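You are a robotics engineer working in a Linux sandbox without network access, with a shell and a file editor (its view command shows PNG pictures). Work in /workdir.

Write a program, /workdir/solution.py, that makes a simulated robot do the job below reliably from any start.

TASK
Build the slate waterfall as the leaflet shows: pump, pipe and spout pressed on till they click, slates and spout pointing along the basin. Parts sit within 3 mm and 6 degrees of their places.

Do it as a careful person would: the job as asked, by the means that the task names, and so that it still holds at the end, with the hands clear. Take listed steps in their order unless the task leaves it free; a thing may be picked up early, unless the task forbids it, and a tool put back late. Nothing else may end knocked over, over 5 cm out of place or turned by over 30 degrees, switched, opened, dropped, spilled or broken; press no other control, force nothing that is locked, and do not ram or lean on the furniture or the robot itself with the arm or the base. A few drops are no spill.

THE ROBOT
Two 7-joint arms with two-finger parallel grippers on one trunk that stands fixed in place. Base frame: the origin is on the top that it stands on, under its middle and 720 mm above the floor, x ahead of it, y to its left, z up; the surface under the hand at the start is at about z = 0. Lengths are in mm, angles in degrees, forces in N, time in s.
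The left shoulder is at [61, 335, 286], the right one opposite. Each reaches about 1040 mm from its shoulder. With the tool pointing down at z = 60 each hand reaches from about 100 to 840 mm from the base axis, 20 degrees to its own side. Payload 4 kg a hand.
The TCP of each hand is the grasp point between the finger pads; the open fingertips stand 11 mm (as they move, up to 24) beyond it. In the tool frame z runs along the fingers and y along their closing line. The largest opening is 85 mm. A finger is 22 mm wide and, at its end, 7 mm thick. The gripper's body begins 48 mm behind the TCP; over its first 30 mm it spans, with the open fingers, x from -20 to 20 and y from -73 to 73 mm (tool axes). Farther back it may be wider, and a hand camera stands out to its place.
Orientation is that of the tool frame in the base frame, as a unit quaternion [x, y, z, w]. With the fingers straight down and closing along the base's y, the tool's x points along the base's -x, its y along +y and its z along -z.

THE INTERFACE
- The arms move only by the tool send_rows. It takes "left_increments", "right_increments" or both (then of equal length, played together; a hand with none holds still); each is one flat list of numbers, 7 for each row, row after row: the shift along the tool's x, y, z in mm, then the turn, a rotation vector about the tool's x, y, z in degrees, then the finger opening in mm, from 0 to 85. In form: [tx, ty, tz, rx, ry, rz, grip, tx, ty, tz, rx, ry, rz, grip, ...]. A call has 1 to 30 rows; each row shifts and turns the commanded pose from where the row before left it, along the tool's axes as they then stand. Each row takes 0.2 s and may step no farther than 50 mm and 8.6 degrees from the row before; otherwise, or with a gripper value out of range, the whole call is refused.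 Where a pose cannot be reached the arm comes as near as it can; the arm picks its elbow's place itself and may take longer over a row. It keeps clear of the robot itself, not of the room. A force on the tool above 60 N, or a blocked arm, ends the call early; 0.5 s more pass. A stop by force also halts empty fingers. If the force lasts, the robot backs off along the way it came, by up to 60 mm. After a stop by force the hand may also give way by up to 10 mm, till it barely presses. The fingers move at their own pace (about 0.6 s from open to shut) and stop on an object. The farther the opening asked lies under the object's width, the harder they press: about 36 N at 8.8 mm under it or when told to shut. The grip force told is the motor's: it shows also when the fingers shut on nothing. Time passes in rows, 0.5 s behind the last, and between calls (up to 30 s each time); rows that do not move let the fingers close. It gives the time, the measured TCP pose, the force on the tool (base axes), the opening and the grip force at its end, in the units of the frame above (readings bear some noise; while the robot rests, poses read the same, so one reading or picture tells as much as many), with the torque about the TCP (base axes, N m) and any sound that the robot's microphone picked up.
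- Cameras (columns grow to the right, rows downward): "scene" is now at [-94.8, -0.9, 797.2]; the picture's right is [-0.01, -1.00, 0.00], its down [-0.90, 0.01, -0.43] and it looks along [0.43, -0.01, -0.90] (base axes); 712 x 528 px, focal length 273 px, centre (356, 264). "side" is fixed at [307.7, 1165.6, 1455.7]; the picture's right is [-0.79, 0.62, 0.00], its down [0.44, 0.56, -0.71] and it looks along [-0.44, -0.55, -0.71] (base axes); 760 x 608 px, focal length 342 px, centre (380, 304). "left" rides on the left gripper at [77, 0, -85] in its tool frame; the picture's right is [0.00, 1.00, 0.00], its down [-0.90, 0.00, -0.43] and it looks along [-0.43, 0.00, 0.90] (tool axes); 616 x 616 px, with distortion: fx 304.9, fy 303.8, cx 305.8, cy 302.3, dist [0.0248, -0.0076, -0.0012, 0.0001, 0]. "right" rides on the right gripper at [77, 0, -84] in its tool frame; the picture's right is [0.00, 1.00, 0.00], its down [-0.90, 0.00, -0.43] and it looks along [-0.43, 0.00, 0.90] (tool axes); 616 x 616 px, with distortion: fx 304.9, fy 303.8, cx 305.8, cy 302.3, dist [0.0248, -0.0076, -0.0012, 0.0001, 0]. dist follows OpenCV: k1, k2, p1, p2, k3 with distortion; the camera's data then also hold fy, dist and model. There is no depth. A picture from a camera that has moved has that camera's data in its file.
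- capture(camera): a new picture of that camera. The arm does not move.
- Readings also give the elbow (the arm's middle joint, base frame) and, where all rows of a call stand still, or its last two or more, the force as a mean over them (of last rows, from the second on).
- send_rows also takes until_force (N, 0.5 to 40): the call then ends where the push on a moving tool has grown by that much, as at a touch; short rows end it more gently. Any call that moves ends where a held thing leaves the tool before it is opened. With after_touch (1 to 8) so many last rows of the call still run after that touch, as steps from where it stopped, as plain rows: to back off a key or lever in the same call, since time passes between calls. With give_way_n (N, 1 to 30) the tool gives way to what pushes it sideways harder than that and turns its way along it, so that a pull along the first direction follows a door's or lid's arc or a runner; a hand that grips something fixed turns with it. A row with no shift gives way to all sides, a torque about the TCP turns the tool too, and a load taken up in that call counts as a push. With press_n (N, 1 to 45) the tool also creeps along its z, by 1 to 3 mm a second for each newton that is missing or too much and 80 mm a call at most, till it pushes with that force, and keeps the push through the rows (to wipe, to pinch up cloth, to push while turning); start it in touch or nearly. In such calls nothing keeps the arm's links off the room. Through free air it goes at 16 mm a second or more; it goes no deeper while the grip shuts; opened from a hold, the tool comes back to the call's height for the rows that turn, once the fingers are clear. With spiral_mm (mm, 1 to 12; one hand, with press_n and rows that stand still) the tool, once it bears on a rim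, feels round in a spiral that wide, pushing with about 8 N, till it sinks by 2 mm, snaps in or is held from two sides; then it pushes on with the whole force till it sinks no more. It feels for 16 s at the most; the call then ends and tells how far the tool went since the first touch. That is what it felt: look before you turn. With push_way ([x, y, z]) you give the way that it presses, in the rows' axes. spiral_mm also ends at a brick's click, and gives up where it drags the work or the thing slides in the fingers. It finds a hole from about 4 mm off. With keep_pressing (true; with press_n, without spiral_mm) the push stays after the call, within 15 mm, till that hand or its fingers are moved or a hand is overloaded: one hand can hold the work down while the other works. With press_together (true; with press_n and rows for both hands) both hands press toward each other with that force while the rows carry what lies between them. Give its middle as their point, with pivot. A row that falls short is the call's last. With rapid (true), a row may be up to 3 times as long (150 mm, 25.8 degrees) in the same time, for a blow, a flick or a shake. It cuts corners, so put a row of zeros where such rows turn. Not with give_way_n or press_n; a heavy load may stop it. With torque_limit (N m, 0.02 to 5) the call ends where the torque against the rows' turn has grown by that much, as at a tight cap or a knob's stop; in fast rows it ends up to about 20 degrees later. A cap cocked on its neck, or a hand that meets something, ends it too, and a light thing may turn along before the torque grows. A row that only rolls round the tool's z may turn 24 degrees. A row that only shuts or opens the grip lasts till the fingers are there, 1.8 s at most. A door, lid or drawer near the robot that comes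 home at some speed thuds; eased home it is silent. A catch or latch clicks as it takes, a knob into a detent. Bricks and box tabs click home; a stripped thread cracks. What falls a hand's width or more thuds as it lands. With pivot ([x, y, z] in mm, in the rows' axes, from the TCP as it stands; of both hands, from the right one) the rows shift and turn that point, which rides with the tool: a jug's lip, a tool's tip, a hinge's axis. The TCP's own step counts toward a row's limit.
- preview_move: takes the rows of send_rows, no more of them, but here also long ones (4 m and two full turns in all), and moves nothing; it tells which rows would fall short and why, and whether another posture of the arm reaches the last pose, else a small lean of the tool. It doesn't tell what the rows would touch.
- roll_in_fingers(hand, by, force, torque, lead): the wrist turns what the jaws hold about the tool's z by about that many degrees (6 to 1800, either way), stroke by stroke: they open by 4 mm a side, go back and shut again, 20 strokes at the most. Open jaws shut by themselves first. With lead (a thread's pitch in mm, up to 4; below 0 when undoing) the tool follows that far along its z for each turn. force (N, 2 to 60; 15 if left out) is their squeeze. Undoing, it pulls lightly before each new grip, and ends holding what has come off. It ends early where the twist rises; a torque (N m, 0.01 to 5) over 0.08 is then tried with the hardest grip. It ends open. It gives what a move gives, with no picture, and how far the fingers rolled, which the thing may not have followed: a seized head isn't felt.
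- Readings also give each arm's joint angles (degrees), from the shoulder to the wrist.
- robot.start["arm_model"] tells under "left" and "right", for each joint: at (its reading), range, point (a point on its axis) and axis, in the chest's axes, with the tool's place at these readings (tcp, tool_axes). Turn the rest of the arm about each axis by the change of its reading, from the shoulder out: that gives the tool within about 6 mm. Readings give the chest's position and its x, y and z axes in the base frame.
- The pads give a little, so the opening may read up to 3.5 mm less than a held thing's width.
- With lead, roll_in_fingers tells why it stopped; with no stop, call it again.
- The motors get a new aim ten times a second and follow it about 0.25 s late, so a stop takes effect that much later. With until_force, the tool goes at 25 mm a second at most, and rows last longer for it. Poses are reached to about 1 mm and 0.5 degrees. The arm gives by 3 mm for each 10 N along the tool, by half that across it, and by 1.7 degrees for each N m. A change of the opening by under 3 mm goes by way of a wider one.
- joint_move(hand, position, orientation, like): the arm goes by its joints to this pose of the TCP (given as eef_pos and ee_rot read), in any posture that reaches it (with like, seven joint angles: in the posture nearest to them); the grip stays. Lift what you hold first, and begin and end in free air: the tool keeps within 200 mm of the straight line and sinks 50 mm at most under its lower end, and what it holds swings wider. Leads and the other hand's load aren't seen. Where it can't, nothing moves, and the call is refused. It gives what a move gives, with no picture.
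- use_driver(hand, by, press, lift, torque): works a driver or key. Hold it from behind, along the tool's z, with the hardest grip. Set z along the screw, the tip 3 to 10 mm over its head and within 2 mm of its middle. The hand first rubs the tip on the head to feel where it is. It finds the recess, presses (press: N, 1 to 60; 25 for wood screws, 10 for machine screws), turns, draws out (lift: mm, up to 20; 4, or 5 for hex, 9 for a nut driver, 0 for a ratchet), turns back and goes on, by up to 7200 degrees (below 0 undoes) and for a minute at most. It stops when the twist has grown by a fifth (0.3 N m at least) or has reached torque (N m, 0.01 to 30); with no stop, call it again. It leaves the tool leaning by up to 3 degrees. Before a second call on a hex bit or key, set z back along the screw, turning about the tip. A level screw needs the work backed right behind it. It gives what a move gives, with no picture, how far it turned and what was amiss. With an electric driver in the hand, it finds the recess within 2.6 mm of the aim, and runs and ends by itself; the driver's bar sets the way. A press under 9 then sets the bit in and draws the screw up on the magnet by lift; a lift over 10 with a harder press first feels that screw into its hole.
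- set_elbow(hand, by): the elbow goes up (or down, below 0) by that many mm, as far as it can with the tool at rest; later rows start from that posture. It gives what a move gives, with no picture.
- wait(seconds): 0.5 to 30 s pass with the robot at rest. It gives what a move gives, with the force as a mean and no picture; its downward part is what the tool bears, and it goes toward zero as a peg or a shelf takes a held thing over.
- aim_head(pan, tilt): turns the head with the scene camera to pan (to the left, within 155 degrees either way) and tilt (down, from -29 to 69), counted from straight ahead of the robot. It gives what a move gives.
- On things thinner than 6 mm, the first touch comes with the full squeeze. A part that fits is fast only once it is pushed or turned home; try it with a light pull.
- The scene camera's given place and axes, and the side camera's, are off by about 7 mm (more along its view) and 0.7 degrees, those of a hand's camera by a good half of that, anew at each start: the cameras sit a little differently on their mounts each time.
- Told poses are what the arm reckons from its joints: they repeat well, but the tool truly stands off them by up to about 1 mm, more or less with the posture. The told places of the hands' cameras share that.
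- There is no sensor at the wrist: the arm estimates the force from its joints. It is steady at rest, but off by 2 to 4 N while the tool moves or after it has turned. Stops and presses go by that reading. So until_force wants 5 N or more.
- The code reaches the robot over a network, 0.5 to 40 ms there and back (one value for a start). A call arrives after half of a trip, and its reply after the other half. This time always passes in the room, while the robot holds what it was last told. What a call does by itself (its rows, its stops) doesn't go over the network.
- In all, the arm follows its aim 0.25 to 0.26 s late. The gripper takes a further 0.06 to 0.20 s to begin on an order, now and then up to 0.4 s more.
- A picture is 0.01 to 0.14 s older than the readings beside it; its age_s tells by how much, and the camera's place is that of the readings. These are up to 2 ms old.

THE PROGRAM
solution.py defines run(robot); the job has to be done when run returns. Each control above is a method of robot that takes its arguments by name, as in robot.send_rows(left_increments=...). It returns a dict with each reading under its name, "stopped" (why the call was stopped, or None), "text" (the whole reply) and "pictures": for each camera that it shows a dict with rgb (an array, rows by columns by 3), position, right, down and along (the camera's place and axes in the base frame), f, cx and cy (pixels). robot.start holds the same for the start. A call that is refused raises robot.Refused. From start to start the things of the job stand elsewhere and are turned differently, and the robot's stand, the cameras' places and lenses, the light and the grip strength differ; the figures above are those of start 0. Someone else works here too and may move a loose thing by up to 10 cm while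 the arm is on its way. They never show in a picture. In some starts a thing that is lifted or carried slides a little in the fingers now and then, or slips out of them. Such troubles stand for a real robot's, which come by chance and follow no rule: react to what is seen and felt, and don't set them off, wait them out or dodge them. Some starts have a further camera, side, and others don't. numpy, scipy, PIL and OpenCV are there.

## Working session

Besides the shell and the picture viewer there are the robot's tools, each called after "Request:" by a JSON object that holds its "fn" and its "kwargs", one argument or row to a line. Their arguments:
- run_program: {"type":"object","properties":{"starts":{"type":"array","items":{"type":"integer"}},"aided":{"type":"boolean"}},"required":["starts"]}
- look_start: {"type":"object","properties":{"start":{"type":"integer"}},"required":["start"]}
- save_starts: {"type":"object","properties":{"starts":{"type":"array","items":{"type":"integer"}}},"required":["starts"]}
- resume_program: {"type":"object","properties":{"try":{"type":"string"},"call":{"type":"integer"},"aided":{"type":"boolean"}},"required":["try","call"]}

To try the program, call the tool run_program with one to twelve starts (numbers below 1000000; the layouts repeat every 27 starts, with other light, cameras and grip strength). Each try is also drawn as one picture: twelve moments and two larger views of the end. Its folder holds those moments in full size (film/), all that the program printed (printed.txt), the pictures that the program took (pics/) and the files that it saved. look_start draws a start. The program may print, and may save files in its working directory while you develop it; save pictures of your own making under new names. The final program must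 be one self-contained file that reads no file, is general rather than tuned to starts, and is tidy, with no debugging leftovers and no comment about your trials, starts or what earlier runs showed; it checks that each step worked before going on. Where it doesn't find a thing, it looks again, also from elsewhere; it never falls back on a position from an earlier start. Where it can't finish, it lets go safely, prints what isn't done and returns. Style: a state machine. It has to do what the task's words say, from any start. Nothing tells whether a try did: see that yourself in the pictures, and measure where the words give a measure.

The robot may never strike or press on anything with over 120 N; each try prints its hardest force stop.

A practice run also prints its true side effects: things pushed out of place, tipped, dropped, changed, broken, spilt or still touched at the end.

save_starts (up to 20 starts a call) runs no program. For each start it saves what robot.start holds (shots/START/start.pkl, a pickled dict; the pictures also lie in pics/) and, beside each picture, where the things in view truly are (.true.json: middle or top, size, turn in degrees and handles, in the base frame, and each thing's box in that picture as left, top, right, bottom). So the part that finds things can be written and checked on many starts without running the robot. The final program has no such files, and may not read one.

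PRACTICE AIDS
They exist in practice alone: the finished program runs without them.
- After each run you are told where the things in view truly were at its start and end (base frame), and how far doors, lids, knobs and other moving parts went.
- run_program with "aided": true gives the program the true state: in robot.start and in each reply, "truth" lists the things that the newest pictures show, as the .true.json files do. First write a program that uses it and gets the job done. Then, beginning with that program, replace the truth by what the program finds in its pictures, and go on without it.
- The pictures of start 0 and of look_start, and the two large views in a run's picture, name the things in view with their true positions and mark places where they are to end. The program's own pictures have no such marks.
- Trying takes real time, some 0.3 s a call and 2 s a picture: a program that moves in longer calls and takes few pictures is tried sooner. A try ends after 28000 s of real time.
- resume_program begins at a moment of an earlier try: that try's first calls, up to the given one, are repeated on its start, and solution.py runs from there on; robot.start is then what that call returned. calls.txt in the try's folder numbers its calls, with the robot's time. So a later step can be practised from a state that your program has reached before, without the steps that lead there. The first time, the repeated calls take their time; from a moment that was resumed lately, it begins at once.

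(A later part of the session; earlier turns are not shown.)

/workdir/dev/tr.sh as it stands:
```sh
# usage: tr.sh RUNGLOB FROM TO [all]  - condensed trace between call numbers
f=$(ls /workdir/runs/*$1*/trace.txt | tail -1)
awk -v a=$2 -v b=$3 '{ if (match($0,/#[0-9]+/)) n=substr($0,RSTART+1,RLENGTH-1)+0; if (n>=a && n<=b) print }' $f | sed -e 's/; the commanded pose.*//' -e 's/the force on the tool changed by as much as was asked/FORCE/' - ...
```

Request:
{"fn": "run_program", "kwargs": {
  "starts": [55,98,100,101,102,106,107,81,93,103,95,104],
  "aided": true
}}

```text
start 55: the program ran to its end; ended at 842 s after 443 calls; force stops 0; side effects: none; picture: runs/016_start55/film.png
truly, at the start (base frame, mm): filter block middle [248.0, 327.0, 27.0], turned -56.0 degrees; basin grate middle [402.0, 345.0, 22.0], turned -90.0 degrees; long slate middle [263.0, -205.0, 20.0], turned -90.0 degrees; medium slate middle [188.0, -369.0, 18.0], turned 165.0 degrees; short slate middle [437.0, -388.0, 21.0], turned 83.0 degrees; potted button fern middle [170.0, -127.0, 46.0], turned 176.0 degrees; potted button fern middle [165.0, -225.0, 46.0], turned 51.0 degrees; water pump middle [177.0, 314.0, 20.0], turned -164.0 degrees; riser pipe middle [272.0, 415.0, 75.0], turned -90.0 degrees; brass spout middle [343.0, -260.0, 24.0], turned 164.0 degrees; waterfall basin middle [347.0, 110.0, 38.0], turned -90.0 degrees; wooden shirt tray middle [565.0, -25.0, 609.0], turned -90.0 degrees; folded yellow t-shirt middle [566.0, -25.0, 616.0], turned -91.0 degrees; folded yellow t-shirt middle [568.0, -28.0, 637.0], turned -89.0 degrees; slate waterfall leaflet middle [602.0, -115.0, 133.0], turned -90.0 degrees; slate waterfall board middle [347.0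, 25.0, 16.0], turned -90.0 degrees
truly, at the end (base frame, mm): filter block middle [366.0, 122.0, 35.0], turned -90.0 degrees; basin grate middle [347.0, 109.0, 70.0], turned -90.0 degrees; long slate middle [365.0, 121.0, 91.0], turned -90.0 degrees; medium slate middle [365.0, 138.0, 112.0], turned -90.0 degrees; short slate middle [365.0, 153.0, 134.0], turned -90.0 degrees; potted button fern middle [307.0, 48.0, 83.0], turned 149.0 degrees; potted button fern middle [308.0, 169.0, 83.0], turned -94.0 degrees; water pump middle [365.0, 165.0, 38.0], turned -90.0 degrees; riser pipe middle [365.0, 165.0, 111.0], turned 140.0 degrees; brass spout middle [365.0, 151.0, 177.0], turned -89.0 degrees; plant guide card middle [-76.0, -781.0, 109.0], turned -158.0 degrees; long tweezers middle [-28.0, -879.0, 165.0], turned -159.0 degrees; planting stick middle [-17.0, -879.0, 159.0], turned -158.0 degrees; clip jar middle [-40.0, -868.0, 123.0], turned 88.0 degrees; paper napkin middle [-95.0, -808.0, 40.0], its own corners [[-15.0, -719.0, 40.0], [-185.0, -727.0, 40.0], [-176.0, -897.0, 40.0], [-6.0, -888.0, 40.0]], 100% lying open; kitchen scale middle [270.0, 670.0, 169.0], turned -90.0 degrees
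truly, parts that move: dial turns from 0 (shut) to 355 (open) degrees: 0 at the start, 0 to 0 on the way, 0 at the end; saucers drawer slides from 0 (shut) to 270 (open) mm: 0 at the start, 0 to 0 on the way, 0 at the end; kitchen scale tare button slides from 0 (shut) to 2 (open) mm: -0 at the start, -0 to -0 on the way, -0 at the end; clip jar lid turns from 0 (shut) to 220 (open) degrees: 220 at the start, 220 to 220 on the way, 220 at the end; clip jar clip turns from 0 (shut) to 150 (open) degrees: 150 at the start, 150 to 150 on the way, 150 at the end
#299 CARRY: the short slate slipped out of the fingers
#443 The waterfall is built.
#443 t=842 pics=140 cpu=155 real=1543

start 98: the program ran to its end; ended at 819 s after 425 calls; force stops 0; side effects: none; picture: runs/016_start98/film.png
truly, at the start (base frame, mm): filter block middle [299.0, 322.0, 27.0], turned 23.0 degrees; basin grate middle [402.0, 345.0, 22.0], turned -90.0 degrees; long slate middle [263.0, -205.0, 20.0], turned -90.0 degrees; medium slate middle [373.0, -246.0, 21.0], turned 90.0 degrees; short slate middle [446.0, -111.0, 21.0], turned 111.0 degrees; potted button fern middle [223.0, -309.0, 56.0], turned 11.0 degrees; potted button fern middle [444.0, -214.0, 56.0], turned 96.0 degrees; water pump middle [173.0, 355.0, 20.0], turned -179.0 degrees; riser pipe middle [272.0, 415.0, 75.0], turned -90.0 degrees; brass spout middle [278.0, -395.0, 24.0], turned -139.0 degrees; slate waterfall board middle [347.0, 25.0, 16.0], turned -90.0 degrees; waterfall basin middle [347.0, 110.0, 38.0], turned -90.0 degrees; slate waterfall leaflet middle [603.0, -133.0, 133.0], turned -89.0 degrees; yellow t-shirt middle [610.0, 279.0, 32.0], its own corners (two of the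 hem, then the upper outer ends) [[531.0, 275.0, 1.0], [603.0, 283.0, 1.0], [659.0, 181.0, 1.0], [555.0, 356.0, 1.0]], the middle of its top edge [694.0, 257.0, 5.0], 20% lying open; wooden shirt tray middle [565.0, -25.0, 609.0], turned -90.0 degrees; folded yellow t-shirt middle [566.0, -25.0, 616.0], turned -91.0 degrees
truly, at the end (base frame, mm): filter block middle [366.0, 121.0, 35.0], turned -90.0 degrees; basin grate middle [348.0, 109.0, 70.0], turned -90.0 degrees; long slate middle [365.0, 121.0, 91.0], turned -90.0 degrees; medium slate middle [366.0, 137.0, 112.0], turned -90.0 degrees; short slate middle [366.0, 153.0, 134.0], turned -90.0 degrees; potted button fern middle [308.0, 168.0, 83.0], turned -154.0 degrees; potted button fern middle [308.0, 48.0, 83.0], turned 114.0 degrees; water pump middle [365.0, 165.0, 38.0], turned -90.0 degrees; riser pipe middle [365.0, 165.0, 111.0], turned 140.0 degrees; brass spout middle [365.0, 151.0, 177.0], turned -90.0 degrees; plant guide card middle [-75.0, -781.0, 109.0], turned -158.0 degrees; clip jar lid middle [-125.0, -865.0, 159.0], turned to 220.0 degrees (shut 0.0, open 220.0); crumpled paper towel middle [-57.0, -876.0, 129.0], turned -168.0 degrees; clip jar middle [-39.0, -868.0, 123.0], turned 88.0 degrees; paper napkin middle [-95.0, -808.0, 40.0], its own corners [[-15.0, -719.0, 40.0], [-184.0, -728.0, 40.0], [-175.0, -897.0, 40.0], [-6.0, -888.0, 40.0]], 100% lying open; kitchen scale middle [270.0, 670.0, 169.0], turned -90.0 degrees
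truly, parts that move: dial turns from 0 (shut) to 355 (open) degrees: 0 at the start, 0 to 0 on the way, 0 at the end; clip jar lid turns from 0 (shut) to 220 (open) degrees: 220 at the start, 220 to 220 on the way, 220 at the end; kitchen scale tare button slides from 0 (shut) to 2 (open) mm: -0 at the start, -0 to -0 on the way, -0 at the end; saucers drawer slides from 0 (shut) to 270 (open) mm: 0 at the start, 0 to 0 on the way, 0 at the end
#234 PICK: the medium slate is no longer where it was
#425 The waterfall is built.
#425 t=819 pics=141 cpu=162 real=1565

start 100: the program ran to its end; ended at 971 s after 464 calls; force stops 0; side effects: none; picture: runs/016_start100/film.png
truly, at the start (base frame, mm): filter block middle [225.0, 332.0, 27.0], turned -170.0 degrees; basin grate middle [402.0, 345.0, 22.0], turned -90.0 degrees; long slate middle [263.0, -205.0, 20.0], turned -90.0 degrees; medium slate middle [347.0, -188.0, 21.0], turned -90.0 degrees; short slate middle [449.0, -97.0, 21.0], turned 121.0 degrees; potted button fern middle [222.0, -384.0, 56.0], turned -126.0 degrees; potted button fern middle [367.0, -350.0, 56.0], turned -90.0 degrees; water pump middle [165.0, -32.0, 20.0], turned 100.0 degrees; riser pipe middle [272.0, 415.0, 75.0], turned -90.0 degrees; brass spout middle [459.0, 50.0, 24.0], turned 157.0 degrees; wooden shirt tray middle [565.0, -25.0, 609.0], turned -90.0 degrees; folded yellow t-shirt middle [566.0, -25.0, 616.0], turned -91.0 degrees; waterfall basin middle [347.0, 110.0, 38.0], turned -90.0 degrees; folded yellow t-shirt middle [568.0, -28.0, 637.0], turned -89.0 degrees; slate waterfall leaflet middle [602.0, -115.0, 133.0], turned -90.0 degrees; slate waterfall board middle [347.0,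 25.0, 16.0], turned -90.0 degrees
truly, at the end (base frame, mm): filter block middle [366.0, 122.0, 35.0], turned -90.0 degrees; basin grate middle [347.0, 109.0, 70.0], turned -90.0 degrees; long slate middle [365.0, 121.0, 91.0], turned -90.0 degrees; medium slate middle [365.0, 138.0, 112.0], turned -90.0 degrees; short slate middle [365.0, 153.0, 134.0], turned -90.0 degrees; potted button fern middle [308.0, 169.0, 83.0], turned 1.0 degrees; potted button fern middle [307.0, 48.0, 83.0], turned -99.0 degrees; riser pipe middle [365.0, 165.0, 111.0], turned 143.0 degrees; brass spout middle [365.0, 151.0, 177.0], turned -90.0 degrees; plant guide card middle [-76.0, -781.0, 109.0], turned -158.0 degrees; planting stick middle [-17.0, -879.0, 159.0], turned -158.0 degrees; crumpled paper towel middle [-58.0, -876.0, 129.0], turned -168.0 degrees; clip jar middle [-40.0, -868.0, 123.0], turned 88.0 degrees; paper napkin middle [-95.0, -808.0, 40.0], its own corners [[-15.0, -719.0, 40.0], [-185.0, -727.0, 40.0], [-176.0, -897.0, 40.0], [-6.0, -888.0, 40.0]], 100% lying open; kitchen scale middle [270.0, 670.0, 169.0], turned -90.0 degrees; plastic beaker middle [-221.0, -844.0, 81.0], turned 180.0 degrees
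truly, parts that move: dial turns from 0 (shut) to 355 (open) degrees: 0 at the start, 0 to 0 on the way, 0 at the end; saucers drawer slides from 0 (shut) to 270 (open) mm: 0 at the start, 0 to 0 on the way, 0 at the end; kitchen scale tare button slides from 0 (shut) to 2 (open) mm: -0 at the start, -0 to -0 on the way, -0 at the end; clip jar clip turns from 0 (shut) to 150 (open) degrees: 150 at the start, 150 to 150 on the way, 150 at the end; clip jar lid turns from 0 (shut) to 220 (open) degrees: 220 at the start, 220 to 220 on the way, 220 at the end
#67 CARRY: the pump slipped out of the fingers
#116 CARRY: the right arm was stopped on its way
#464 The waterfall is built.
#464 t=971 pics=145 cpu=237 real=1800

start 101: the program ran to its end; ended at 990 s after 489 calls; force stops 0; side effects: none; picture: runs/016_start101/film.png
truly, at the start (base frame, mm): filter block middle [293.0, 363.0, 27.0], turned 115.0 degrees; basin grate middle [402.0, 345.0, 22.0], turned -90.0 degrees; long slate middle [263.0, -205.0, 20.0], turned -90.0 degrees; medium slate middle [446.0, -64.0, 21.0], turned 117.0 degrees; short slate middle [464.0, 167.0, 21.0], turned 88.0 degrees; potted button fern middle [458.0, -345.0, 56.0], turned 116.0 degrees; potted button fern middle [387.0, -440.0, 42.0], turned -126.0 degrees; water pump middle [183.0, 358.0, 25.0], turned -170.0 degrees; riser pipe middle [272.0, 415.0, 75.0], turned -90.0 degrees; brass spout middle [443.0, -291.0, 24.0], turned 168.0 degrees; wooden shirt tray middle [565.0, -25.0, 609.0], turned -90.0 degrees; folded yellow t-shirt middle [566.0, -25.0, 616.0], turned -91.0 degrees; waterfall basin middle [347.0, 110.0, 38.0], turned -90.0 degrees; folded yellow t-shirt middle [568.0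, -28.0, 637.0], turned -89.0 degrees; slate waterfall leaflet middle [602.0, -115.0, 133.0], turned -90.0 degrees; slate waterfall board middle [347.0, 25.0, 16.0], turned -90.0 degrees
truly, at the end (base frame, mm): filter block middle [365.0, 121.0, 35.0], turned 90.0 degrees; basin grate middle [348.0, 109.0, 70.0], turned -90.0 degrees; long slate middle [365.0, 120.0, 91.0], turned -90.0 degrees; medium slate middle [365.0, 138.0, 112.0], turned -90.0 degrees; short slate middle [365.0, 154.0, 134.0], turned -90.0 degrees; potted button fern middle [307.0, 168.0, 83.0], turned -20.0 degrees; potted button fern middle [308.0, 48.0, 83.0], turned 35.0 degrees; water pump middle [365.0, 165.0, 38.0], turned -90.0 degrees; riser pipe middle [365.0, 165.0, 111.0], turned 143.0 degrees; brass spout middle [365.0, 151.0, 177.0], turned -90.0 degrees; plant guide card middle [-76.0, -781.0, 109.0], turned -158.0 degrees; kitchen scale tare button middle [184.0, 615.0, 179.0], slid to -0.0 (shut 0.0, open 2.0); clip jar lid middle [-126.0, -865.0, 159.0], turned to 220.0 degrees (shut 0.0, open 220.0); long tweezers middle [-28.0, -879.0, 165.0], turned -159.0 degrees; planting stick middle [-17.0, -879.0, 159.0], turned -158.0 degrees; crumpled paper towel middle [-58.0, -876.0, 129.0], turned -168.0 degrees
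truly, parts that move: dial turns from 0 (shut) to 355 (open) degrees: 0 at the start, 0 to 0 on the way, 0 at the end; clip jar lid turns from 0 (shut) to 220 (open) degrees: 220 at the start, 220 to 220 on the way, 220 at the end; kitchen scale tare button slides from 0 (shut) to 2 (open) mm: -0 at the start, -0 to -0 on the way, -0 at the end; saucers drawer slides from 0 (shut) to 270 (open) mm: 0 at the start, 0 to 0 on the way, 0 at the end; clip jar clip turns from 0 (shut) to 150 (open) degrees: 150 at the start, 150 to 150 on the way, 150 at the end
#265 PICK: the medium slate slipped out of the fingers
#489 The waterfall is built.
#489 t=990 pics=151 cpu=172 real=1739

start 102: the program ran to its end; ended at 1131 s after 595 calls; force stops 0; side effects: none; picture: runs/016_start102/film.png
truly, at the start (base frame, mm): filter block middle [183.0, 139.0, 17.0], turned 22.0 degrees; basin grate middle [402.0, 345.0, 22.0], turned -90.0 degrees; long slate middle [218.0, -315.0, 20.0], turned -86.0 degrees; medium slate middle [347.0, -188.0, 21.0], turned -90.0 degrees; short slate middle [431.0, -172.0, 21.0], turned -90.0 degrees; potted button fern middle [438.0, -331.0, 56.0], turned 169.0 degrees; potted button fern middle [329.0, -440.0, 42.0], turned 54.0 degrees; water pump middle [183.0, 417.0, 25.0], turned 105.0 degrees; riser pipe middle [272.0, 415.0, 75.0], turned -90.0 degrees; brass spout middle [415.0, -44.0, 24.0], turned 129.0 degrees; wooden shirt tray middle [565.0, -25.0, 609.0], turned -90.0 degrees; folded yellow t-shirt middle [566.0, -25.0, 616.0], turned -91.0 degrees; waterfall basin middle [347.0, 110.0, 38.0], turned -90.0 degrees; folded yellow t-shirt middle [568.0, -28.0, 637.0], turned -89.0 degrees;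 slate waterfall board middle [347.0, 25.0, 16.0], turned -90.0 degrees; slate waterfall leaflet middle [604.0, -143.0, 133.0], turned -90.0 degrees
truly, at the end (base frame, mm): filter block middle [365.0, 121.0, 35.0], turned 90.0 degrees; basin grate middle [347.0, 110.0, 70.0], turned -90.0 degrees; long slate middle [365.0, 122.0, 91.0], turned -90.0 degrees; medium slate middle [365.0, 138.0, 112.0], turned -90.0 degrees; short slate middle [366.0, 154.0, 134.0], turned -90.0 degrees; potted button fern middle [306.0, 170.0, 83.0], turned 26.0 degrees; potted button fern middle [306.0, 49.0, 83.0], turned -171.0 degrees; water pump middle [365.0, 165.0, 38.0], turned 90.0 degrees; riser pipe middle [365.0, 165.0, 111.0], turned 135.0 degrees; brass spout middle [365.0, 151.0, 177.0], turned -91.0 degrees; plant guide card middle [-76.0, -781.0, 109.0], turned -158.0 degrees; planting stick middle [-17.0, -879.0, 159.0], turned -158.0 degrees; crumpled paper towel middle [-58.0, -876.0, 129.0], turned -168.0 degrees; clip jar middle [-40.0, -868.0, 123.0], turned 88.0 degrees; paper napkin middle [-95.0, -808.0, 40.0], its own corners [[-15.0, -719.0, 40.0], [-185.0, -727.0, 40.0], [-176.0, -897.0, 40.0], [-6.0, -888.0, 40.0]], 100% lying open; kitchen scale middle [270.0, 670.0, 169.0], turned -90.0 degrees
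truly, parts that move: dial turns from 0 (shut) to 355 (open) degrees: 0 at the start, 0 to 0 on the way, 0 at the end; kitchen scale tare button slides from 0 (shut) to 2 (open) mm: -0 at the start, -0 to -0 on the way, -0 at the end; clip jar lid turns from 0 (shut) to 220 (open) degrees: 220 at the start, 220 to 220 on the way, 220 at the end; saucers drawer slides from 0 (shut) to 270 (open) mm: 0 at the start, 0 to 0 on the way, 0 at the end; clip jar clip turns from 0 (shut) to 150 (open) degrees: 150 at the start, 150 to 150 on the way, 150 at the end
#198 PICK: the pipe did not sit well in the fingers
#349 CARRY: the short slate slipped out of the fingers
#506 LOWER: the second fern does not go down to its seat
#544 LOWER: the second fern does not go down to its seat
#595 The waterfall is built.
#595 t=1131 pics=183 cpu=242 real=2256

start 106: the program ran to its end; ended at 863 s after 434 calls; force stops 0; side effects: none; picture: runs/016_start106/film.png
truly, at the start (base frame, mm): filter block middle [173.0, 105.0, 17.0], turned 172.0 degrees; basin grate middle [402.0, 345.0, 22.0], turned -90.0 degrees; long slate middle [263.0, -205.0, 20.0], turned -90.0 degrees; medium slate middle [347.0, -188.0, 21.0], turned -90.0 degrees; short slate middle [423.0, -137.0, 21.0], turned -75.0 degrees; potted button fern middle [345.0, -281.0, 56.0], turned 31.0 degrees; potted button fern middle [183.0, -141.0, 46.0], turned -2.0 degrees; water pump middle [219.0, 350.0, 30.0], turned -24.0 degrees; riser pipe middle [272.0, 415.0, 75.0], turned -90.0 degrees; brass spout middle [174.0, -14.0, 14.0], turned 153.0 degrees; wooden shirt tray middle [565.0, -25.0, 609.0], turned -90.0 degrees; folded yellow t-shirt middle [566.0, -25.0, 616.0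], turned -91.0 degrees; waterfall basin middle [347.0, 110.0, 38.0], turned -90.0 degrees; folded yellow t-shirt middle [568.0, -28.0, 637.0], turned -89.0 degrees; slate waterfall leaflet middle [602.0, -75.0, 133.0], turned -89.0 degrees; slate waterfall board middle [347.0, 25.0, 16.0], turned -90.0 degrees
truly, at the end (base frame, mm): filter block middle [365.0, 122.0, 35.0], turned 90.0 degrees; basin grate middle [347.0, 109.0, 70.0], turned -90.0 degrees; long slate middle [365.0, 121.0, 91.0], turned -90.0 degrees; medium slate middle [365.0, 138.0, 112.0], turned -90.0 degrees; short slate middle [365.0, 153.0, 134.0], turned -90.0 degrees; potted button fern middle [307.0, 48.0, 83.0], turned 29.0 degrees; potted button fern middle [307.0, 168.0, 83.0], turned 96.0 degrees; water pump middle [365.0, 165.0, 38.0], turned 90.0 degrees; riser pipe middle [365.0, 165.0, 111.0], turned 139.0 degrees; brass spout middle [365.0, 151.0, 177.0], turned -90.0 degrees; plant guide card middle [-76.0, -781.0, 109.0], turned -158.0 degrees; clip jar lid middle [-126.0, -865.0, 159.0], turned to 220.0 degrees (shut 0.0, open 220.0); long tweezers middle [-28.0, -879.0, 165.0], turned -159.0 degrees; crumpled paper towel middle [-58.0, -876.0, 129.0], turned -168.0 degrees; clip jar middle [-40.0, -868.0, 123.0], turned 88.0 degrees; paper napkin middle [-95.0, -808.0, 40.0], its own corners [[-15.0, -719.0, 40.0], [-185.0, -727.0, 40.0], [-176.0, -897.0, 40.0], [-6.0, -888.0, 40.0]], 100% lying open
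truly, parts that move: dial turns from 0 (shut) to 355 (open) degrees: 0 at the start, 0 to 0 on the way, 0 at the end; clip jar lid turns from 0 (shut) to 220 (open) degrees: 220 at the start, 220 to 220 on the way, 220 at the end; saucers drawer slides from 0 (shut) to 270 (open) mm: 0 at the start, 0 to 0 on the way, 0 at the end; kitchen scale tare button slides from 0 (shut) to 2 (open) mm: -0 at the start, -0 to -0 on the way, -0 at the end
#48 SURVEY: the right hand's pictures of the basin disagree
#434 The waterfall is built.
#434 t=863 pics=148 cpu=179 real=1663

start 107: the program ran to its end; ended at 946 s after 491 calls; force stops 0; side effects: none; picture: runs/016_start107/film.png
truly, at the start (base frame, mm): filter block middle [242.0, 347.0, 27.0], turned -6.0 degrees; basin grate middle [402.0, 345.0, 22.0], turned -90.0 degrees; long slate middle [263.0, -205.0, 20.0], turned -90.0 degrees; medium slate middle [347.0, -188.0, 21.0], turned -90.0 degrees; short slate middle [466.0, -92.0, 21.0], turned 89.0 degrees; potted button fern middle [352.0, -437.0, 41.0], turned 47.0 degrees; potted button fern middle [465.0, -350.0, 56.0], turned 9.0 degrees; water pump middle [179.0, 294.0, 20.0], turned -63.0 degrees; riser pipe middle [272.0, 415.0, 75.0], turned -90.0 degrees; brass spout middle [245.0, -416.0, 14.0], turned 126.0 degrees; waterfall basin middle [347.0, 110.0, 38.0], turned -90.0 degrees; wooden shirt tray middle [565.0, -25.0, 609.0], turned -90.0 degrees; folded yellow t-shirt middle [566.0, -25.0, 616.0], turned -91.0 degrees; slate waterfall leaflet middle [602.0, -115.0, 133.0], turned -90.0 degrees; slate waterfall board middle [347.0, 25.0, 16.0], turned -90.0 degrees; folded yellow t-shirt middle [568.0, -28.0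, 637.0], turned -89.0 degrees
truly, at the end (base frame, mm): filter block middle [366.0, 121.0, 35.0], turned 90.0 degrees; basin grate middle [347.0, 109.0, 70.0], turned -90.0 degrees; long slate middle [365.0, 120.0, 91.0], turned -90.0 degrees; medium slate middle [366.0, 137.0, 112.0], turned -91.0 degrees; short slate middle [365.0, 152.0, 134.0], turned -90.0 degrees; potted button fern middle [306.0, 47.0, 83.0], turned -117.0 degrees; potted button fern middle [307.0, 168.0, 83.0], turned -120.0 degrees; riser pipe middle [365.0, 164.0, 111.0], turned 151.0 degrees; brass spout middle [365.0, 150.0, 177.0], turned -90.0 degrees; plant guide card middle [-76.0, -781.0, 109.0], turned -158.0 degrees; long tweezers middle [-28.0, -879.0, 165.0], turned -159.0 degrees; planting stick middle [-17.0, -879.0, 159.0], turned -158.0 degrees; crumpled paper towel middle [-58.0, -876.0, 129.0], turned -168.0 degrees; clip jar middle [-40.0, -868.0, 123.0], turned 88.0 degrees; paper napkin middle [-95.0, -808.0, 40.0], its own corners [[-15.0, -719.0, 40.0], [-185.0, -727.0, 40.0], [-176.0, -897.0, 40.0], [-6.0, -888.0, 40.0]], 100% lying open; kitchen scale middle [270.0, 670.0, 169.0], turned -90.0 degrees
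truly, parts that move: dial turns from 0 (shut) to 355 (open) degrees: 0 at the start, 0 to 0 on the way, 0 at the end; kitchen scale tare button slides from 0 (shut) to 2 (open) mm: -0 at the start, -0 to -0 on the way, -0 at the end; clip jar lid turns from 0 (shut) to 220 (open) degrees: 220 at the start, 220 to 220 on the way, 220 at the end; saucers drawer slides from 0 (shut) to 270 (open) mm: 0 at the start, 0 to 0 on the way, 0 at the end
#163 PICK: the pipe did not sit well in the fingers
#316 PICK: the short slate is no longer where it was
#433 CARRY: the second fern slipped out of the fingers
#491 The waterfall is built.
#491 t=946 pics=151 cpu=173 real=1786

start 81: the program ran to its end; ended at 955 s after 473 calls; force stops 0; side effects: none; picture: runs/016_start81/film.png
truly, at the start (base frame, mm): filter block middle [170.0, 216.0, 17.0], turned 37.0 degrees; basin grate middle [402.0, 345.0, 22.0], turned -90.0 degrees; long slate middle [165.0, -147.0, 10.0], turned 76.0 degrees; medium slate middle [347.0, -188.0, 21.0], turned -90.0 degrees; short slate middle [452.0, -408.0, 19.0], turned -100.0 degrees; potted button fern middle [382.0, -280.0, 56.0], turned 154.0 degrees; potted button fern middle [277.0, -441.0, 41.0], turned -25.0 degrees; water pump middle [214.0, 379.0, 30.0], turned -105.0 degrees; riser pipe middle [272.0, 415.0, 75.0], turned -90.0 degrees; brass spout middle [440.0, -184.0, 24.0], turned -21.0 degrees; waterfall basin middle [347.0, 110.0, 38.0], turned -90.0 degrees; slate waterfall board middle [347.0, 25.0, 16.0], turned -90.0 degrees; wooden shirt tray middle [565.0, -25.0, 609.0], turned -90.0 degrees; slate waterfall leaflet middle [602.0, -115.0, 133.0], turned -90.0 degrees; folded yellow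 t-shirt middle [566.0, -25.0, 616.0], turned -91.0 degrees; folded yellow t-shirt middle [568.0, -28.0, 637.0], turned -89.0 degrees
truly, at the end (base frame, mm): filter block middle [365.0, 122.0, 35.0], turned 90.0 degrees; basin grate middle [347.0, 109.0, 70.0], turned -90.0 degrees; long slate middle [364.0, 121.0, 91.0], turned -90.0 degrees; medium slate middle [365.0, 137.0, 112.0], turned -90.0 degrees; short slate middle [365.0, 153.0, 134.0], turned -90.0 degrees; potted button fern middle [307.0, 168.0, 83.0], turned -93.0 degrees; potted button fern middle [307.0, 47.0, 83.0], turned 90.0 degrees; water pump middle [365.0, 165.0, 38.0], turned -90.0 degrees; riser pipe middle [365.0, 165.0, 111.0], turned 139.0 degrees; brass spout middle [365.0, 151.0, 177.0], turned -90.0 degrees; plant guide card middle [-75.0, -781.0, 109.0], turned -158.0 degrees; clip jar lid middle [-125.0, -865.0, 159.0], turned to 220.0 degrees (shut 0.0, open 220.0); long tweezers middle [-28.0, -879.0, 165.0], turned -159.0 degrees; planting stick middle [-17.0, -879.0, 159.0], turned -158.0 degrees; clip jar clip middle [29.0, -870.0, 162.0], turned to 150.0 degrees (shut 0.0, open 150.0); crumpled paper towel middle [-57.0, -876.0, 129.0], turned -168.0 degrees
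truly, parts that move: kitchen scale tare button slides from 0 (shut) to 2 (open) mm: -0 at the start, -0 to -0 on the way, -0 at the end; dial turns from 0 (shut) to 355 (open) degrees: 0 at the start, 0 to 0 on the way, 0 at the end; clip jar lid turns from 0 (shut) to 220 (open) degrees: 220 at the start, 220 to 220 on the way, 220 at the end; clip jar clip turns from 0 (shut) to 150 (open) degrees: 150 at the start, 150 to 150 on the way, 150 at the end; saucers drawer slides from 0 (shut) to 270 (open) mm: 0 at the start, 0 to 0 on the way, 0 at the end
#473 The waterfall is built.
#473 t=955 pics=150 cpu=177 real=1754

start 93: the program ran to its end; ended at 765 s after 415 calls; force stops 0; side effects: none; picture: runs/016_start93/film.png
truly, at the start (base frame, mm): filter block middle [767.0, -184.0, -23.0], turned -106.0 degrees; basin grate middle [945.0, -402.0, -18.0], turned -180.0 degrees; long slate middle [323.0, -170.0, -25.0], turned 158.0 degrees; medium slate middle [658.0, -174.0, -29.0], turned -15.0 degrees; short slate middle [413.0, -385.0, -19.0], turned -14.0 degrees; potted button fern middle [184.0, -337.0, 6.0], turned 18.0 degrees; potted button fern middle [295.0, -445.0, 16.0], turned 167.0 degrees; water pump middle [688.0, -469.0, -10.0], turned -88.0 degrees; brass spout middle [311.0, -313.0, -16.0], turned -65.0 degrees; slate waterfall leaflet middle [485.0, -602.0, 93.0], turned 180.0 degrees; slate waterfall board middle [625.0, -347.0, -24.0], turned -180.0 degrees
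truly, at the end (base frame, mm): filter block middle [723.0, -365.0, -5.0], turned 180.0 degrees; basin grate middle [710.0, -347.0, 30.0], turned -180.0 degrees; long slate middle [721.0, -365.0, 51.0], turned -180.0 degrees; medium slate middle [737.0, -366.0, 72.0], turned -179.0 degrees; short slate middle [754.0, -365.0, 94.0], turned -179.0 degrees; potted button fern middle [769.0, -308.0, 43.0], turned 120.0 degrees; potted button fern middle [660.0, -331.0, 46.0], turned -69.0 degrees; water pump middle [765.0, -365.0, -2.0], turned 0.0 degrees; brass spout middle [751.0, -367.0, 137.0], turned -171.0 degrees; slate waterfall leaflet middle [485.0, -602.0, 93.0], turned 180.0 degrees; slate waterfall board middle [625.0, -347.0, -24.0], turned -180.0 degrees
truly, parts that move: dial turns from 0 (shut) to 355 (open) degrees: 0 at the start, 0 to 0 on the way, 0 at the end; kitchen scale tare button slides from 0 (shut) to 2 (open) mm: -0 at the start, -0 to -0 on the way, -0 at the end; saucers drawer slides from 0 (shut) to 270 (open) mm: 0 at the start, 0 to 0 on the way, 0 at the end
#246 CARRY: the short slate slipped out of the fingers
#377 CARRY: the second fern slipped out of the fingers
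#382 FIND_BASIN: the basin was not where it had been
#386 the second fern is not on its seat
#390 PLAN: the second fern can't be taken where it lies
#394 PLAN: the second fern can't be taken where it lies
#398 PLAN: the second fern can't be taken where it lies
#402 PLAN: the second fern can't be taken where it lies
#406 PLAN: the second fern can't be taken where it lies
#410 PLAN: the second fern can't be taken where it lies
#414 PLAN: the second fern can't be taken where it lies
#415 Not done: second fern.
#415 t=765 pics=146 cpu=178 real=1593

start 103: the program ran to its end; ended at 810 s after 440 calls; force stops 0; side effects: pressed on kit shelves with the arm or base; picture: runs/016_start103/film.png
truly, at the start (base frame, mm): filter block middle [729.0, -457.0, -13.0], turned 23.0 degrees; basin grate middle [945.0, -402.0, -18.0], turned -180.0 degrees; long slate middle [395.0, -263.0, -20.0], turned 180.0 degrees; medium slate middle [412.0, -347.0, -19.0], turned -180.0 degrees; short slate middle [550.0, -390.0, -19.0], turned 94.0 degrees; potted button fern middle [248.0, -225.0, 16.0], turned 89.0 degrees; potted button fern middle [258.0, -447.0, 16.0], turned -174.0 degrees; water pump middle [756.0, -164.0, -20.0], turned -165.0 degrees; riser pipe middle [1015.0, -272.0, 35.0], turned 180.0 degrees; brass spout middle [384.0, -163.0, -26.0], turned 67.0 degrees; slate waterfall leaflet middle [485.0, -602.0, 93.0], turned 180.0 degrees
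truly, at the end (base frame, mm): basin grate middle [710.0, -347.0, 30.0], turned -180.0 degrees; long slate middle [721.0, -365.0, 51.0], turned -180.0 degrees; medium slate middle [738.0, -366.0, 72.0], turned -180.0 degrees; short slate middle [754.0, -365.0, 94.0], turned -180.0 degrees; potted button fern middle [769.0, -308.0, 43.0], turned 169.0 degrees; potted button fern middle [648.0, -308.0, 43.0], turned -135.0 degrees; water pump middle [765.0, -365.0, -2.0], turned -180.0 degrees; riser pipe middle [765.0, -365.0, 71.0], turned 143.0 degrees; brass spout middle [751.0, -365.0, 137.0], turned -180.0 degrees; slate waterfall leaflet middle [485.0, -602.0, 93.0], turned 180.0 degrees; slate waterfall board middle [625.0, -347.0, -24.0], turned 180.0 degrees
truly, parts that move: dial turns from 0 (shut) to 355 (open) degrees: 0 at the start, 0 to 0 on the way, 0 at the end; kitchen scale tare button slides from 0 (shut) to 2 (open) mm: -0 at the start, -0 to -0 on the way, -0 at the end
#5 CLEAR_VIEW: the right arm was stopped on its way
#9 CLEAR_VIEW: the right arm was stopped on its way
#13 CLEAR_VIEW: the right arm was stopped on its way
#17 CLEAR_VIEW: the right arm was stopped on its way
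#248 PICK: the short slate is no longer where it was
#335 LOWER: the spout does not go down to its seat
#338 SET_DOWN: the right arm was stopped on its way
#342 SET_DOWN: the spout slipped out of the fingers
#440 The waterfall is built.
#440 t=810 pics=147 cpu=163 real=1661

start 95: the program ran to its end; ended at 936 s after 458 calls; force stops 0; side effects: none; picture: runs/016_start95/film.png
truly, at the start (base frame, mm): filter block middle [186.0, 133.0, 22.0], turned -123.0 degrees; basin grate middle [402.0, 345.0, 22.0], turned -90.0 degrees; long slate middle [263.0, -205.0, 20.0], turned -90.0 degrees; medium slate middle [347.0, -188.0, 21.0], turned -90.0 degrees; short slate middle [178.0, -254.0, 17.0], turned -21.0 degrees; potted button fern middle [177.0, -163.0, 46.0], turned -82.0 degrees; potted button fern middle [453.0, -343.0, 56.0], turned 32.0 degrees; water pump middle [464.0, 89.0, 30.0], turned 73.0 degrees; riser pipe middle [272.0, 415.0, 75.0], turned -90.0 degrees; brass spout middle [277.0, -419.0, 14.0], turned 139.0 degrees; waterfall basin middle [347.0, 110.0, 38.0], turned -90.0 degrees; wooden shirt tray middle [565.0, -25.0, 609.0], turned -90.0 degrees; folded yellow t-shirt middle [566.0, -25.0, 616.0], turned -91.0 degrees; folded yellow t-shirt middle [568.0, -28.0, 637.0], turned -89.0 degrees; slate waterfall leaflet middle [602.0, -115.0, 133.0], turned -90.0 degrees; slate waterfall board middle [347.0, 25.0, 16.0], turned -90.0 degrees
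truly, at the end (base frame, mm): basin grate middle [347.0, 110.0, 70.0], turned -90.0 degrees; long slate middle [365.0, 121.0, 91.0], turned -90.0 degrees; medium slate middle [365.0, 137.0, 112.0], turned -90.0 degrees; short slate middle [365.0, 153.0, 134.0], turned -90.0 degrees; potted button fern middle [307.0, 48.0, 83.0], turned 8.0 degrees; potted button fern middle [307.0, 169.0, 83.0], turned -109.0 degrees; brass spout middle [365.0, 151.0, 177.0], turned -90.0 degrees; plant guide card middle [-76.0, -781.0, 109.0], turned -158.0 degrees; planting stick middle [-17.0, -879.0, 159.0], turned -158.0 degrees; clip jar middle [-40.0, -868.0, 123.0], turned 88.0 degrees; paper napkin middle [-95.0, -808.0, 40.0], its own corners [[-15.0, -719.0, 40.0], [-185.0, -727.0, 40.0], [-176.0, -897.0, 40.0], [-6.0, -888.0, 40.0]], 100% lying open; kitchen scale middle [270.0, 670.0, 169.0], turned -90.0 degrees; plastic beaker middle [-221.0, -844.0, 81.0], turned 180.0 degrees; saucers drawer middle [205.0, 759.0, 15.0], slid to 0.0 (shut 0.0, open 270.0); marble pebble middle [171.0, -854.0, 46.0], turned 37.0 degrees; plastic beaker middle [221.0, -834.0, 81.0], turned 180.0 degrees
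truly, parts that move: dial turns from 0 (shut) to 355 (open) degrees: 0 at the start, 0 to 0 on the way, 0 at the end; kitchen scale tare button slides from 0 (shut) to 2 (open) mm: -0 at the start, -0 to -0 on the way, -0 at the end; saucers drawer slides from 0 (shut) to 270 (open) mm: 0 at the start, 0 to 0 on the way, 0 at the end; clip jar clip turns from 0 (shut) to 150 (open) degrees: 150 at the start, 150 to 150 on the way, 150 at the end; clip jar lid turns from 0 (shut) to 220 (open) degrees: 220 at the start, 220 to 220 on the way, 220 at the end
#176 PICK: the grate slipped out of the fingers
#305 PICK: the short slate slipped out of the fingers
#458 The waterfall is built.
#458 t=936 pics=135 cpu=155 real=1651

start 104: the program ran to its end; ended at 1011 s after 476 calls; force stops 0; side effects: none; picture: runs/016_start104/film.png
truly, at the start (base frame, mm): filter block middle [181.0, 209.0, 17.0], turned -120.0 degrees; basin grate middle [402.0, 345.0, 22.0], turned -90.0 degrees; long slate middle [263.0, -205.0, 20.0], turned -90.0 degrees; medium slate middle [383.0, -211.0, 21.0], turned 102.0 degrees; short slate middle [433.0, -99.0, 21.0], turned -82.0 degrees; potted button fern middle [410.0, -418.0, 46.0], turned 117.0 degrees; potted button fern middle [158.0, -358.0, 24.0], turned 110.0 degrees; water pump middle [183.0, 417.0, 25.0], turned -75.0 degrees; riser pipe middle [272.0, 415.0, 75.0], turned -90.0 degrees; brass spout middle [193.0, -241.0, 14.0], turned -64.0 degrees; slate waterfall leaflet middle [602.0, -115.0, 133.0], turned -90.0 degrees; waterfall basin middle [347.0, 110.0, 38.0], turned -90.0 degrees; slate waterfall board middle [347.0, 25.0, 16.0], turned -90.0 degrees; wooden shirt tray middle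 [565.0, -25.0, 609.0], turned -90.0 degrees; yellow t-shirt middle [610.0, 279.0, 32.0], its own corners (two of the hem, then the upper outer ends) [[531.0, 275.0, 1.0], [603.0, 283.0, 1.0], [659.0, 181.0, 1.0], [555.0, 356.0, 1.0]], the middle of its top edge [694.0, 257.0, 5.0], 20% lying open; folded yellow t-shirt middle [566.0, -25.0, 616.0], turned -91.0 degrees
truly, at the end (base frame, mm): filter block middle [365.0, 122.0, 35.0], turned -90.0 degrees; basin grate middle [348.0, 109.0, 70.0], turned -90.0 degrees; long slate middle [366.0, 120.0, 91.0], turned -90.0 degrees; medium slate middle [365.0, 138.0, 112.0], turned -90.0 degrees; short slate middle [365.0, 154.0, 134.0], turned -90.0 degrees; potted button fern middle [307.0, 168.0, 83.0], turned -9.0 degrees; potted button fern middle [308.0, 48.0, 83.0], turned -136.0 degrees; brass spout middle [365.0, 151.0, 177.0], turned -90.0 degrees; plant guide card middle [-75.0, -781.0, 109.0], turned -158.0 degrees; clip jar lid middle [-125.0, -865.0, 159.0], turned to 220.0 degrees (shut 0.0, open 220.0); planting stick middle [-17.0, -879.0, 159.0], turned -158.0 degrees; crumpled paper towel middle [-57.0, -876.0, 129.0], turned -168.0 degrees; clip jar middle [-39.0, -868.0, 123.0], turned 88.0 degrees; paper napkin middle [-95.0, -808.0, 40.0], its own corners [[-15.0, -719.0, 40.0], [-184.0, -728.0, 40.0], [-175.0, -897.0, 40.0], [-6.0, -888.0, 40.0]], 100% lying open; kitchen scale middle [270.0, 670.0, 169.0], turned -90.0 degrees; plastic beaker middle [-221.0, -844.0, 81.0], turned -180.0 degrees
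truly, parts that move: dial turns from 0 (shut) to 355 (open) degrees: 0 at the start, 0 to 0 on the way, 0 at the end; clip jar lid turns from 0 (shut) to 220 (open) degrees: 220 at the start, 220 to 220 on the way, 220 at the end; saucers drawer slides from 0 (shut) to 270 (open) mm: 0 at the start, 0 to 0 on the way, 0 at the end; kitchen scale tare button slides from 0 (shut) to 2 (open) mm: -0 at the start, -0 to -0 on the way, -0 at the end
#476 The waterfall is built.
#476 t=1011 pics=144 cpu=251 real=1877
```

```bash
cd /workdir/dev; bash tr.sh 016_start103 0 30 all | cut -c1-220; bash tr.sh 016_start103 296 345 all | cut -c1-200
```

```text
CLEAR_VIEW basin #0 t=0
#1 s l  -> [309.2,52.0,228.5] F[0.3,0.2,0.6] w85.1  
#2 s r  -> [256.7,-381.8,283.5] F[0.8,0.0,-0.1] w85.1  
#3 joint l  -> [262.6,132.8,230.8] F[0.7,-1.5,0.9] w85.1  
#4 joint l  -> [283.7,334.3,219.7] F[-0.2,-1.2,-2.5] w85.1  
#5 joint r  -> [264.5,-362.0,261.9] F[4.0,0.1,-2.8] w85.1 stopped: the arm was blocked
!! CLEAR_VIEW: the right arm was stopped on its way
RECOVER basin #5 t=16
CLEAR_VIEW basin #5 t=16
#6 s l  -> [283.6,333.8,219.7] F[-0.4,-0.3,-2.2] w85.1  
#7 s r  -> [264.6,-362.0,261.9] F[4.1,0.5,-2.7] w85.1  
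#8 joint l  -> [283.6,333.8,219.7] F[-0.7,-0.3,-2.2] w85.1  
#9 joint r  -> [267.1,-361.7,260.7] F[3.4,0.6,-3.7] w85.1 stopped: the arm was blocked (forearm on something outside)
!! CLEAR_VIEW: the right arm was stopped on its way
RECOVER basin #9 t=20
CLEAR_VIEW basin #9 t=20
#10 s l  -> [283.6,333.8,219.7] F[-0.3,0.1,-1.5] w85.1  
#11 s r  -> [267.2,-361.7,260.7] F[4.4,1.8,-3.8] w85.1  
#12 joint l  -> [283.6,333.8,219.6] F[-0.4,0.1,-1.5] w85.1  
#13 joint r  -> [268.1,-360.1,258.5] F[4.1,1.8,-3.4] w85.1 stopped: the arm was blocked (forearm on something outside)
!! CLEAR_VIEW: the right arm was stopped on its way
RECOVER basin #13 t=24
CLEAR_VIEW basin #13 t=24
#14 s l  -> [283.6,333.8,219.7] F[-0.5,-0.2,-1.0] w85.1  
#15 s r  -> [268.1,-360.1,258.5] F[4.3,1.7,-3.3] w85.1  
#16 joint l  -> [283.6,333.8,219.7] F[-0.5,-0.3,-1.1] w85.1  
#17 joint r  -> [268.2,-357.8,254.9] F[5.1,1.0,-4.5] w85.1 stopped: the arm was blocked
!! CLEAR_VIEW: the right arm was stopped on its way
RECOVER basin #17 t=28
CLEAR_VIEW basin #17 t=28
#18 s l  -> [283.6,333.8,219.6] F[-0.3,-0.6,-1.4] w85.1  
#19 s r  -> [268.4,-358.1,255.2] F[4.6,1.3,-4.5] w85.1  
#20 joint l  -> [283.6,333.8,219.7] F[0.2,-0.5,-1.7] w85.1  
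#21 joint r  -> [274.2,-331.0,220.1] F[4.9,0.5,-5.9] w85.1  
FIND_BENCH basin #21 t=33
#22 pic 1 scene
SURVEY basin #22 t=33
#23 joint r  -> [389.6,-174.0,214.4] F[5.4,0.4,-5.1] w85.1  
#24 joint r  -> [690.8,-307.5,213.5] F[5.1,2.6,-2.9] w85.1  
#25 pic 2 right
#26 joint r  -> [668.5,-284.9,202.0] F[0.9,0.3,0.2] w85.1  
#27 pic 3 right
#28 joint r  -> [651.9,-238.1,303.0] F[4.6,1.6,-5.4] w85.1  
#29 joint r  -> [688.8,-308.2,212.7] F[2.8,0.8,-1.8] w85.1  
#30 pic 4 right
#296 pic 99 right
  held 0.80 moved [0.2,-0.1,0.2,-0.0,0.0,-0.2]
CARRY spout #296 t=546
#297 joint r  -> [575.9,-226.9,189.0] F[-1.1,1.2,-3.7] w22.3  
#298 joint r  -> [761.6,-366.1,179.8] F[-5.5,-1.1,1.2] w22.3  
AIM spout #298 t=557
#299 pic 100 right
  held 0.49 moved [-3.4,-0.3,-1.2,-0.5,16.8,-0.8]
#300 s r  -> [761.5,-321.4,180.0] F[-3.8,-1.3,3.3] w22.1  
#301 pic 101 right
  held 0.40 moved [0.0,0.0,0.0,0.0,-0.0,0.0]
#302 s r  -> [761.3,-381.4,179.7] F[-5.7,-0.2,2.3] w22.1  
#303 pic 102 right
  held 0.38 moved [0.0,0.0,0.0,0.0,-0.0,0.0]
  basin True [710.8,-348.0,-31.9] yaw 179.9 tilt 0.0
  goal-seat [0.2,-0.1,-0.2,0.0,0.0,-0.0]
LOWER spout #303 t=562
#304 s r  -> [758.9,-365.3,177.6] F[-4.8,-1.5,1.3] w22.1  
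#305 pic 103 right
  held 0.38 moved [0.0,0.0,0.0,0.0,-0.0,0.0]
#306 s r  -> [758.7,-366.0,163.5] F[-4.0,-1.7,3.2] w22.1  
#307 s r UF12 -> [761.8,-365.5,159.0] F[1.1,-0.9,-0.5] w22.1 stopped in row 7: FORCE
#308 pic 104 right
  held 0.52 moved [-4.7,0.1,3.0,0.2,17.3,0.2]
  left 22.2
#309 s r  -> [761.9,-365.0,165.1] F[1.1,0.3,-2.8] w22.1  
#310 s r  -> [752.4,-243.2,181.8] F[-8.6,22.3,-8.8] w22.1 stopped in row 2: the arm was blocked (upper arm on something outside)
#311 s r UF12 -> [742.4,-146.0,201.8] F[-10.8,-7.5,-12.6] w22.1 stopped in row 1: the arm was blocked (upper arm on something outside)
#312 pic 105 right
  held 0.43 moved [0.0,0.0,0.0,0.0,-0.0,0.0]
  left 60.7
#313 s r  -> [755.6,-152.7,230.8] F[1.7,-0.2,-1.1] w22.1  
#314 s r  -> [753.2,-166.3,229.3] F[-0.4,3.3,-0.2] w22.1 stopped in row 5: the arm was blocked (upper arm on something outside)
#315 s r UF12 -> [731.1,-60.9,286.9] F[6.7,7.7,-4.4] w22.1 stopped in row 1: the arm was blocked (upper arm on something outside)
#316 pic 106 right
  held 0.34 moved [0.0,0.0,0.0,0.0,-0.0,-0.0]
  left 142.6
#317 s r  -> [720.2,-21.2,320.0] F[0.6,-1.8,-3.2] w22.1  
#318 s r  -> [738.0,-199.7,304.5] F[0.7,0.0,-1.7] w22.1  
#319 s r  -> [754.0,-359.6,288.8] F[0.5,-0.7,-0.7] w22.1 stopped in row 28: the arm was blocked (forearm on something outside)
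#320 s r UF12 -> [752.9,-361.0,287.3] F[0.6,-0.8,-1.0] w22.1 stopped in row 1: the arm was blocked (forearm on something outside)
#321 pic 107 right
  held 0.47 moved [2.4,0.1,2.3,0.0,-0.0,0.0]
  left 139.4
#322 s r  -> [751.8,-365.0,292.0] F[1.1,-0.3,-1.3] w22.1  
#323 s r  -> [752.8,-364.2,291.8] F[2.0,0.9,0.3] w22.1  
#324 s r UF12 -> [751.8,-369.5,291.0] F[-0.4,1.0,0.9] w22.1 stopped in row 1: the arm was blocked (forearm on something outside)
#325 pic 108 right
  held 0.41 moved [-0.0,0.0,-0.0,0.0,0.0,0.0]
  left 143.0
#326 s r  -> [750.0,-367.9,289.8] F[1.4,-0.4,-1.2] w22.1 stopped in row 2: the arm was blocked (forearm on something outside)
#327 s r  -> [748.7,-365.8,288.0] F[1.2,-1.3,0.5] w22.1 stopped in row 1: the arm was blocked (forearm on something outside)
#328 s r UF12 -> [747.4,-370.8,285.9] F[0.1,1.2,0.0] w22.1 stopped in row 1: the arm was blocked (forearm on something outside)
#329 pic 109 right
  held 0.38 moved [-0.0,0.0,-0.0,0.0,0.0,0.0]
  left 138.2
#330 s r  -> [738.2,-372.5,280.3] F[-0.8,0.2,-0.9] w22.1  
#331 s r  -> [750.5,-359.1,289.3] F[-1.3,3.4,0.2] w22.1  
#332 s r UF12 -> [749.9,-359.4,287.8] F[3.3,0.3,0.0] w22.1 stopped in row 1: the arm was blocked (forearm on something outside)
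#333 pic 110 right
  held 0.43 moved [-0.0,0.0,-0.0,0.0,-0.0,0.0]
  left 139.9
#334 s r  -> [743.7,-368.9,279.7] F[2.2,1.1,-0.6] w22.1 stopped in row 2: the arm was blocked (forearm on something outside)
#335 s r  -> [743.0,-370.5,278.5] F[1.7,1.7,-1.7] w22.1 stopped in row 1: the arm was blocked (forearm on something outside)
!! LOWER: the spout does not go down to its seat
RECOVER spout #335 t=617
#336 pic 111 right
  held 0.34 moved [0.0,0.0,0.0,0.0,-0.0,0.0]
CARRY spout #336 t=617
SET_DOWN spout #336 t=617
#337 joint r  -> [607.2,-221.4,228.6] F[5.7,2.4,-2.5] w22.1  
#338 joint r  -> [549.1,-183.5,164.2] F[8.6,0.8,-4.8] w22.1 stopped: the arm was blocked (upper arm on something outside)
!! SET_DOWN: the right arm was stopped on its way
RECOVER spout #338 t=626
#339 pic 112 right
  held 0.55 moved [-0.0,0.0,0.0,0.0,0.0,0.0]
SET_DOWN spout #339 t=626
#340 joint r  -> [424.6,-330.4,215.2] F[7.5,3.1,-4.8] w22.1  
#341 joint r  -> [387.0,-329.4,40.4] F[4.6,2.1,1.1] w0.0  
#342 s r  -> [387.1,-329.5,40.5] F[3.9,2.0,0.9] w30.8  
!! SET_DOWN: the spout slipped out of the fingers
RECOVER spout #342 t=636
CHOOSE spout #342 t=636
LOCATE spout #342 t=636
#343 joint r  -> [343.6,-336.0,80.5] F[6.2,3.4,-3.1] w30.8  
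#344 pic 113 right
#345 joint r  -> [379.0,-284.5,81.2] F[5.3,2.1,-2.7] w30.8  
```

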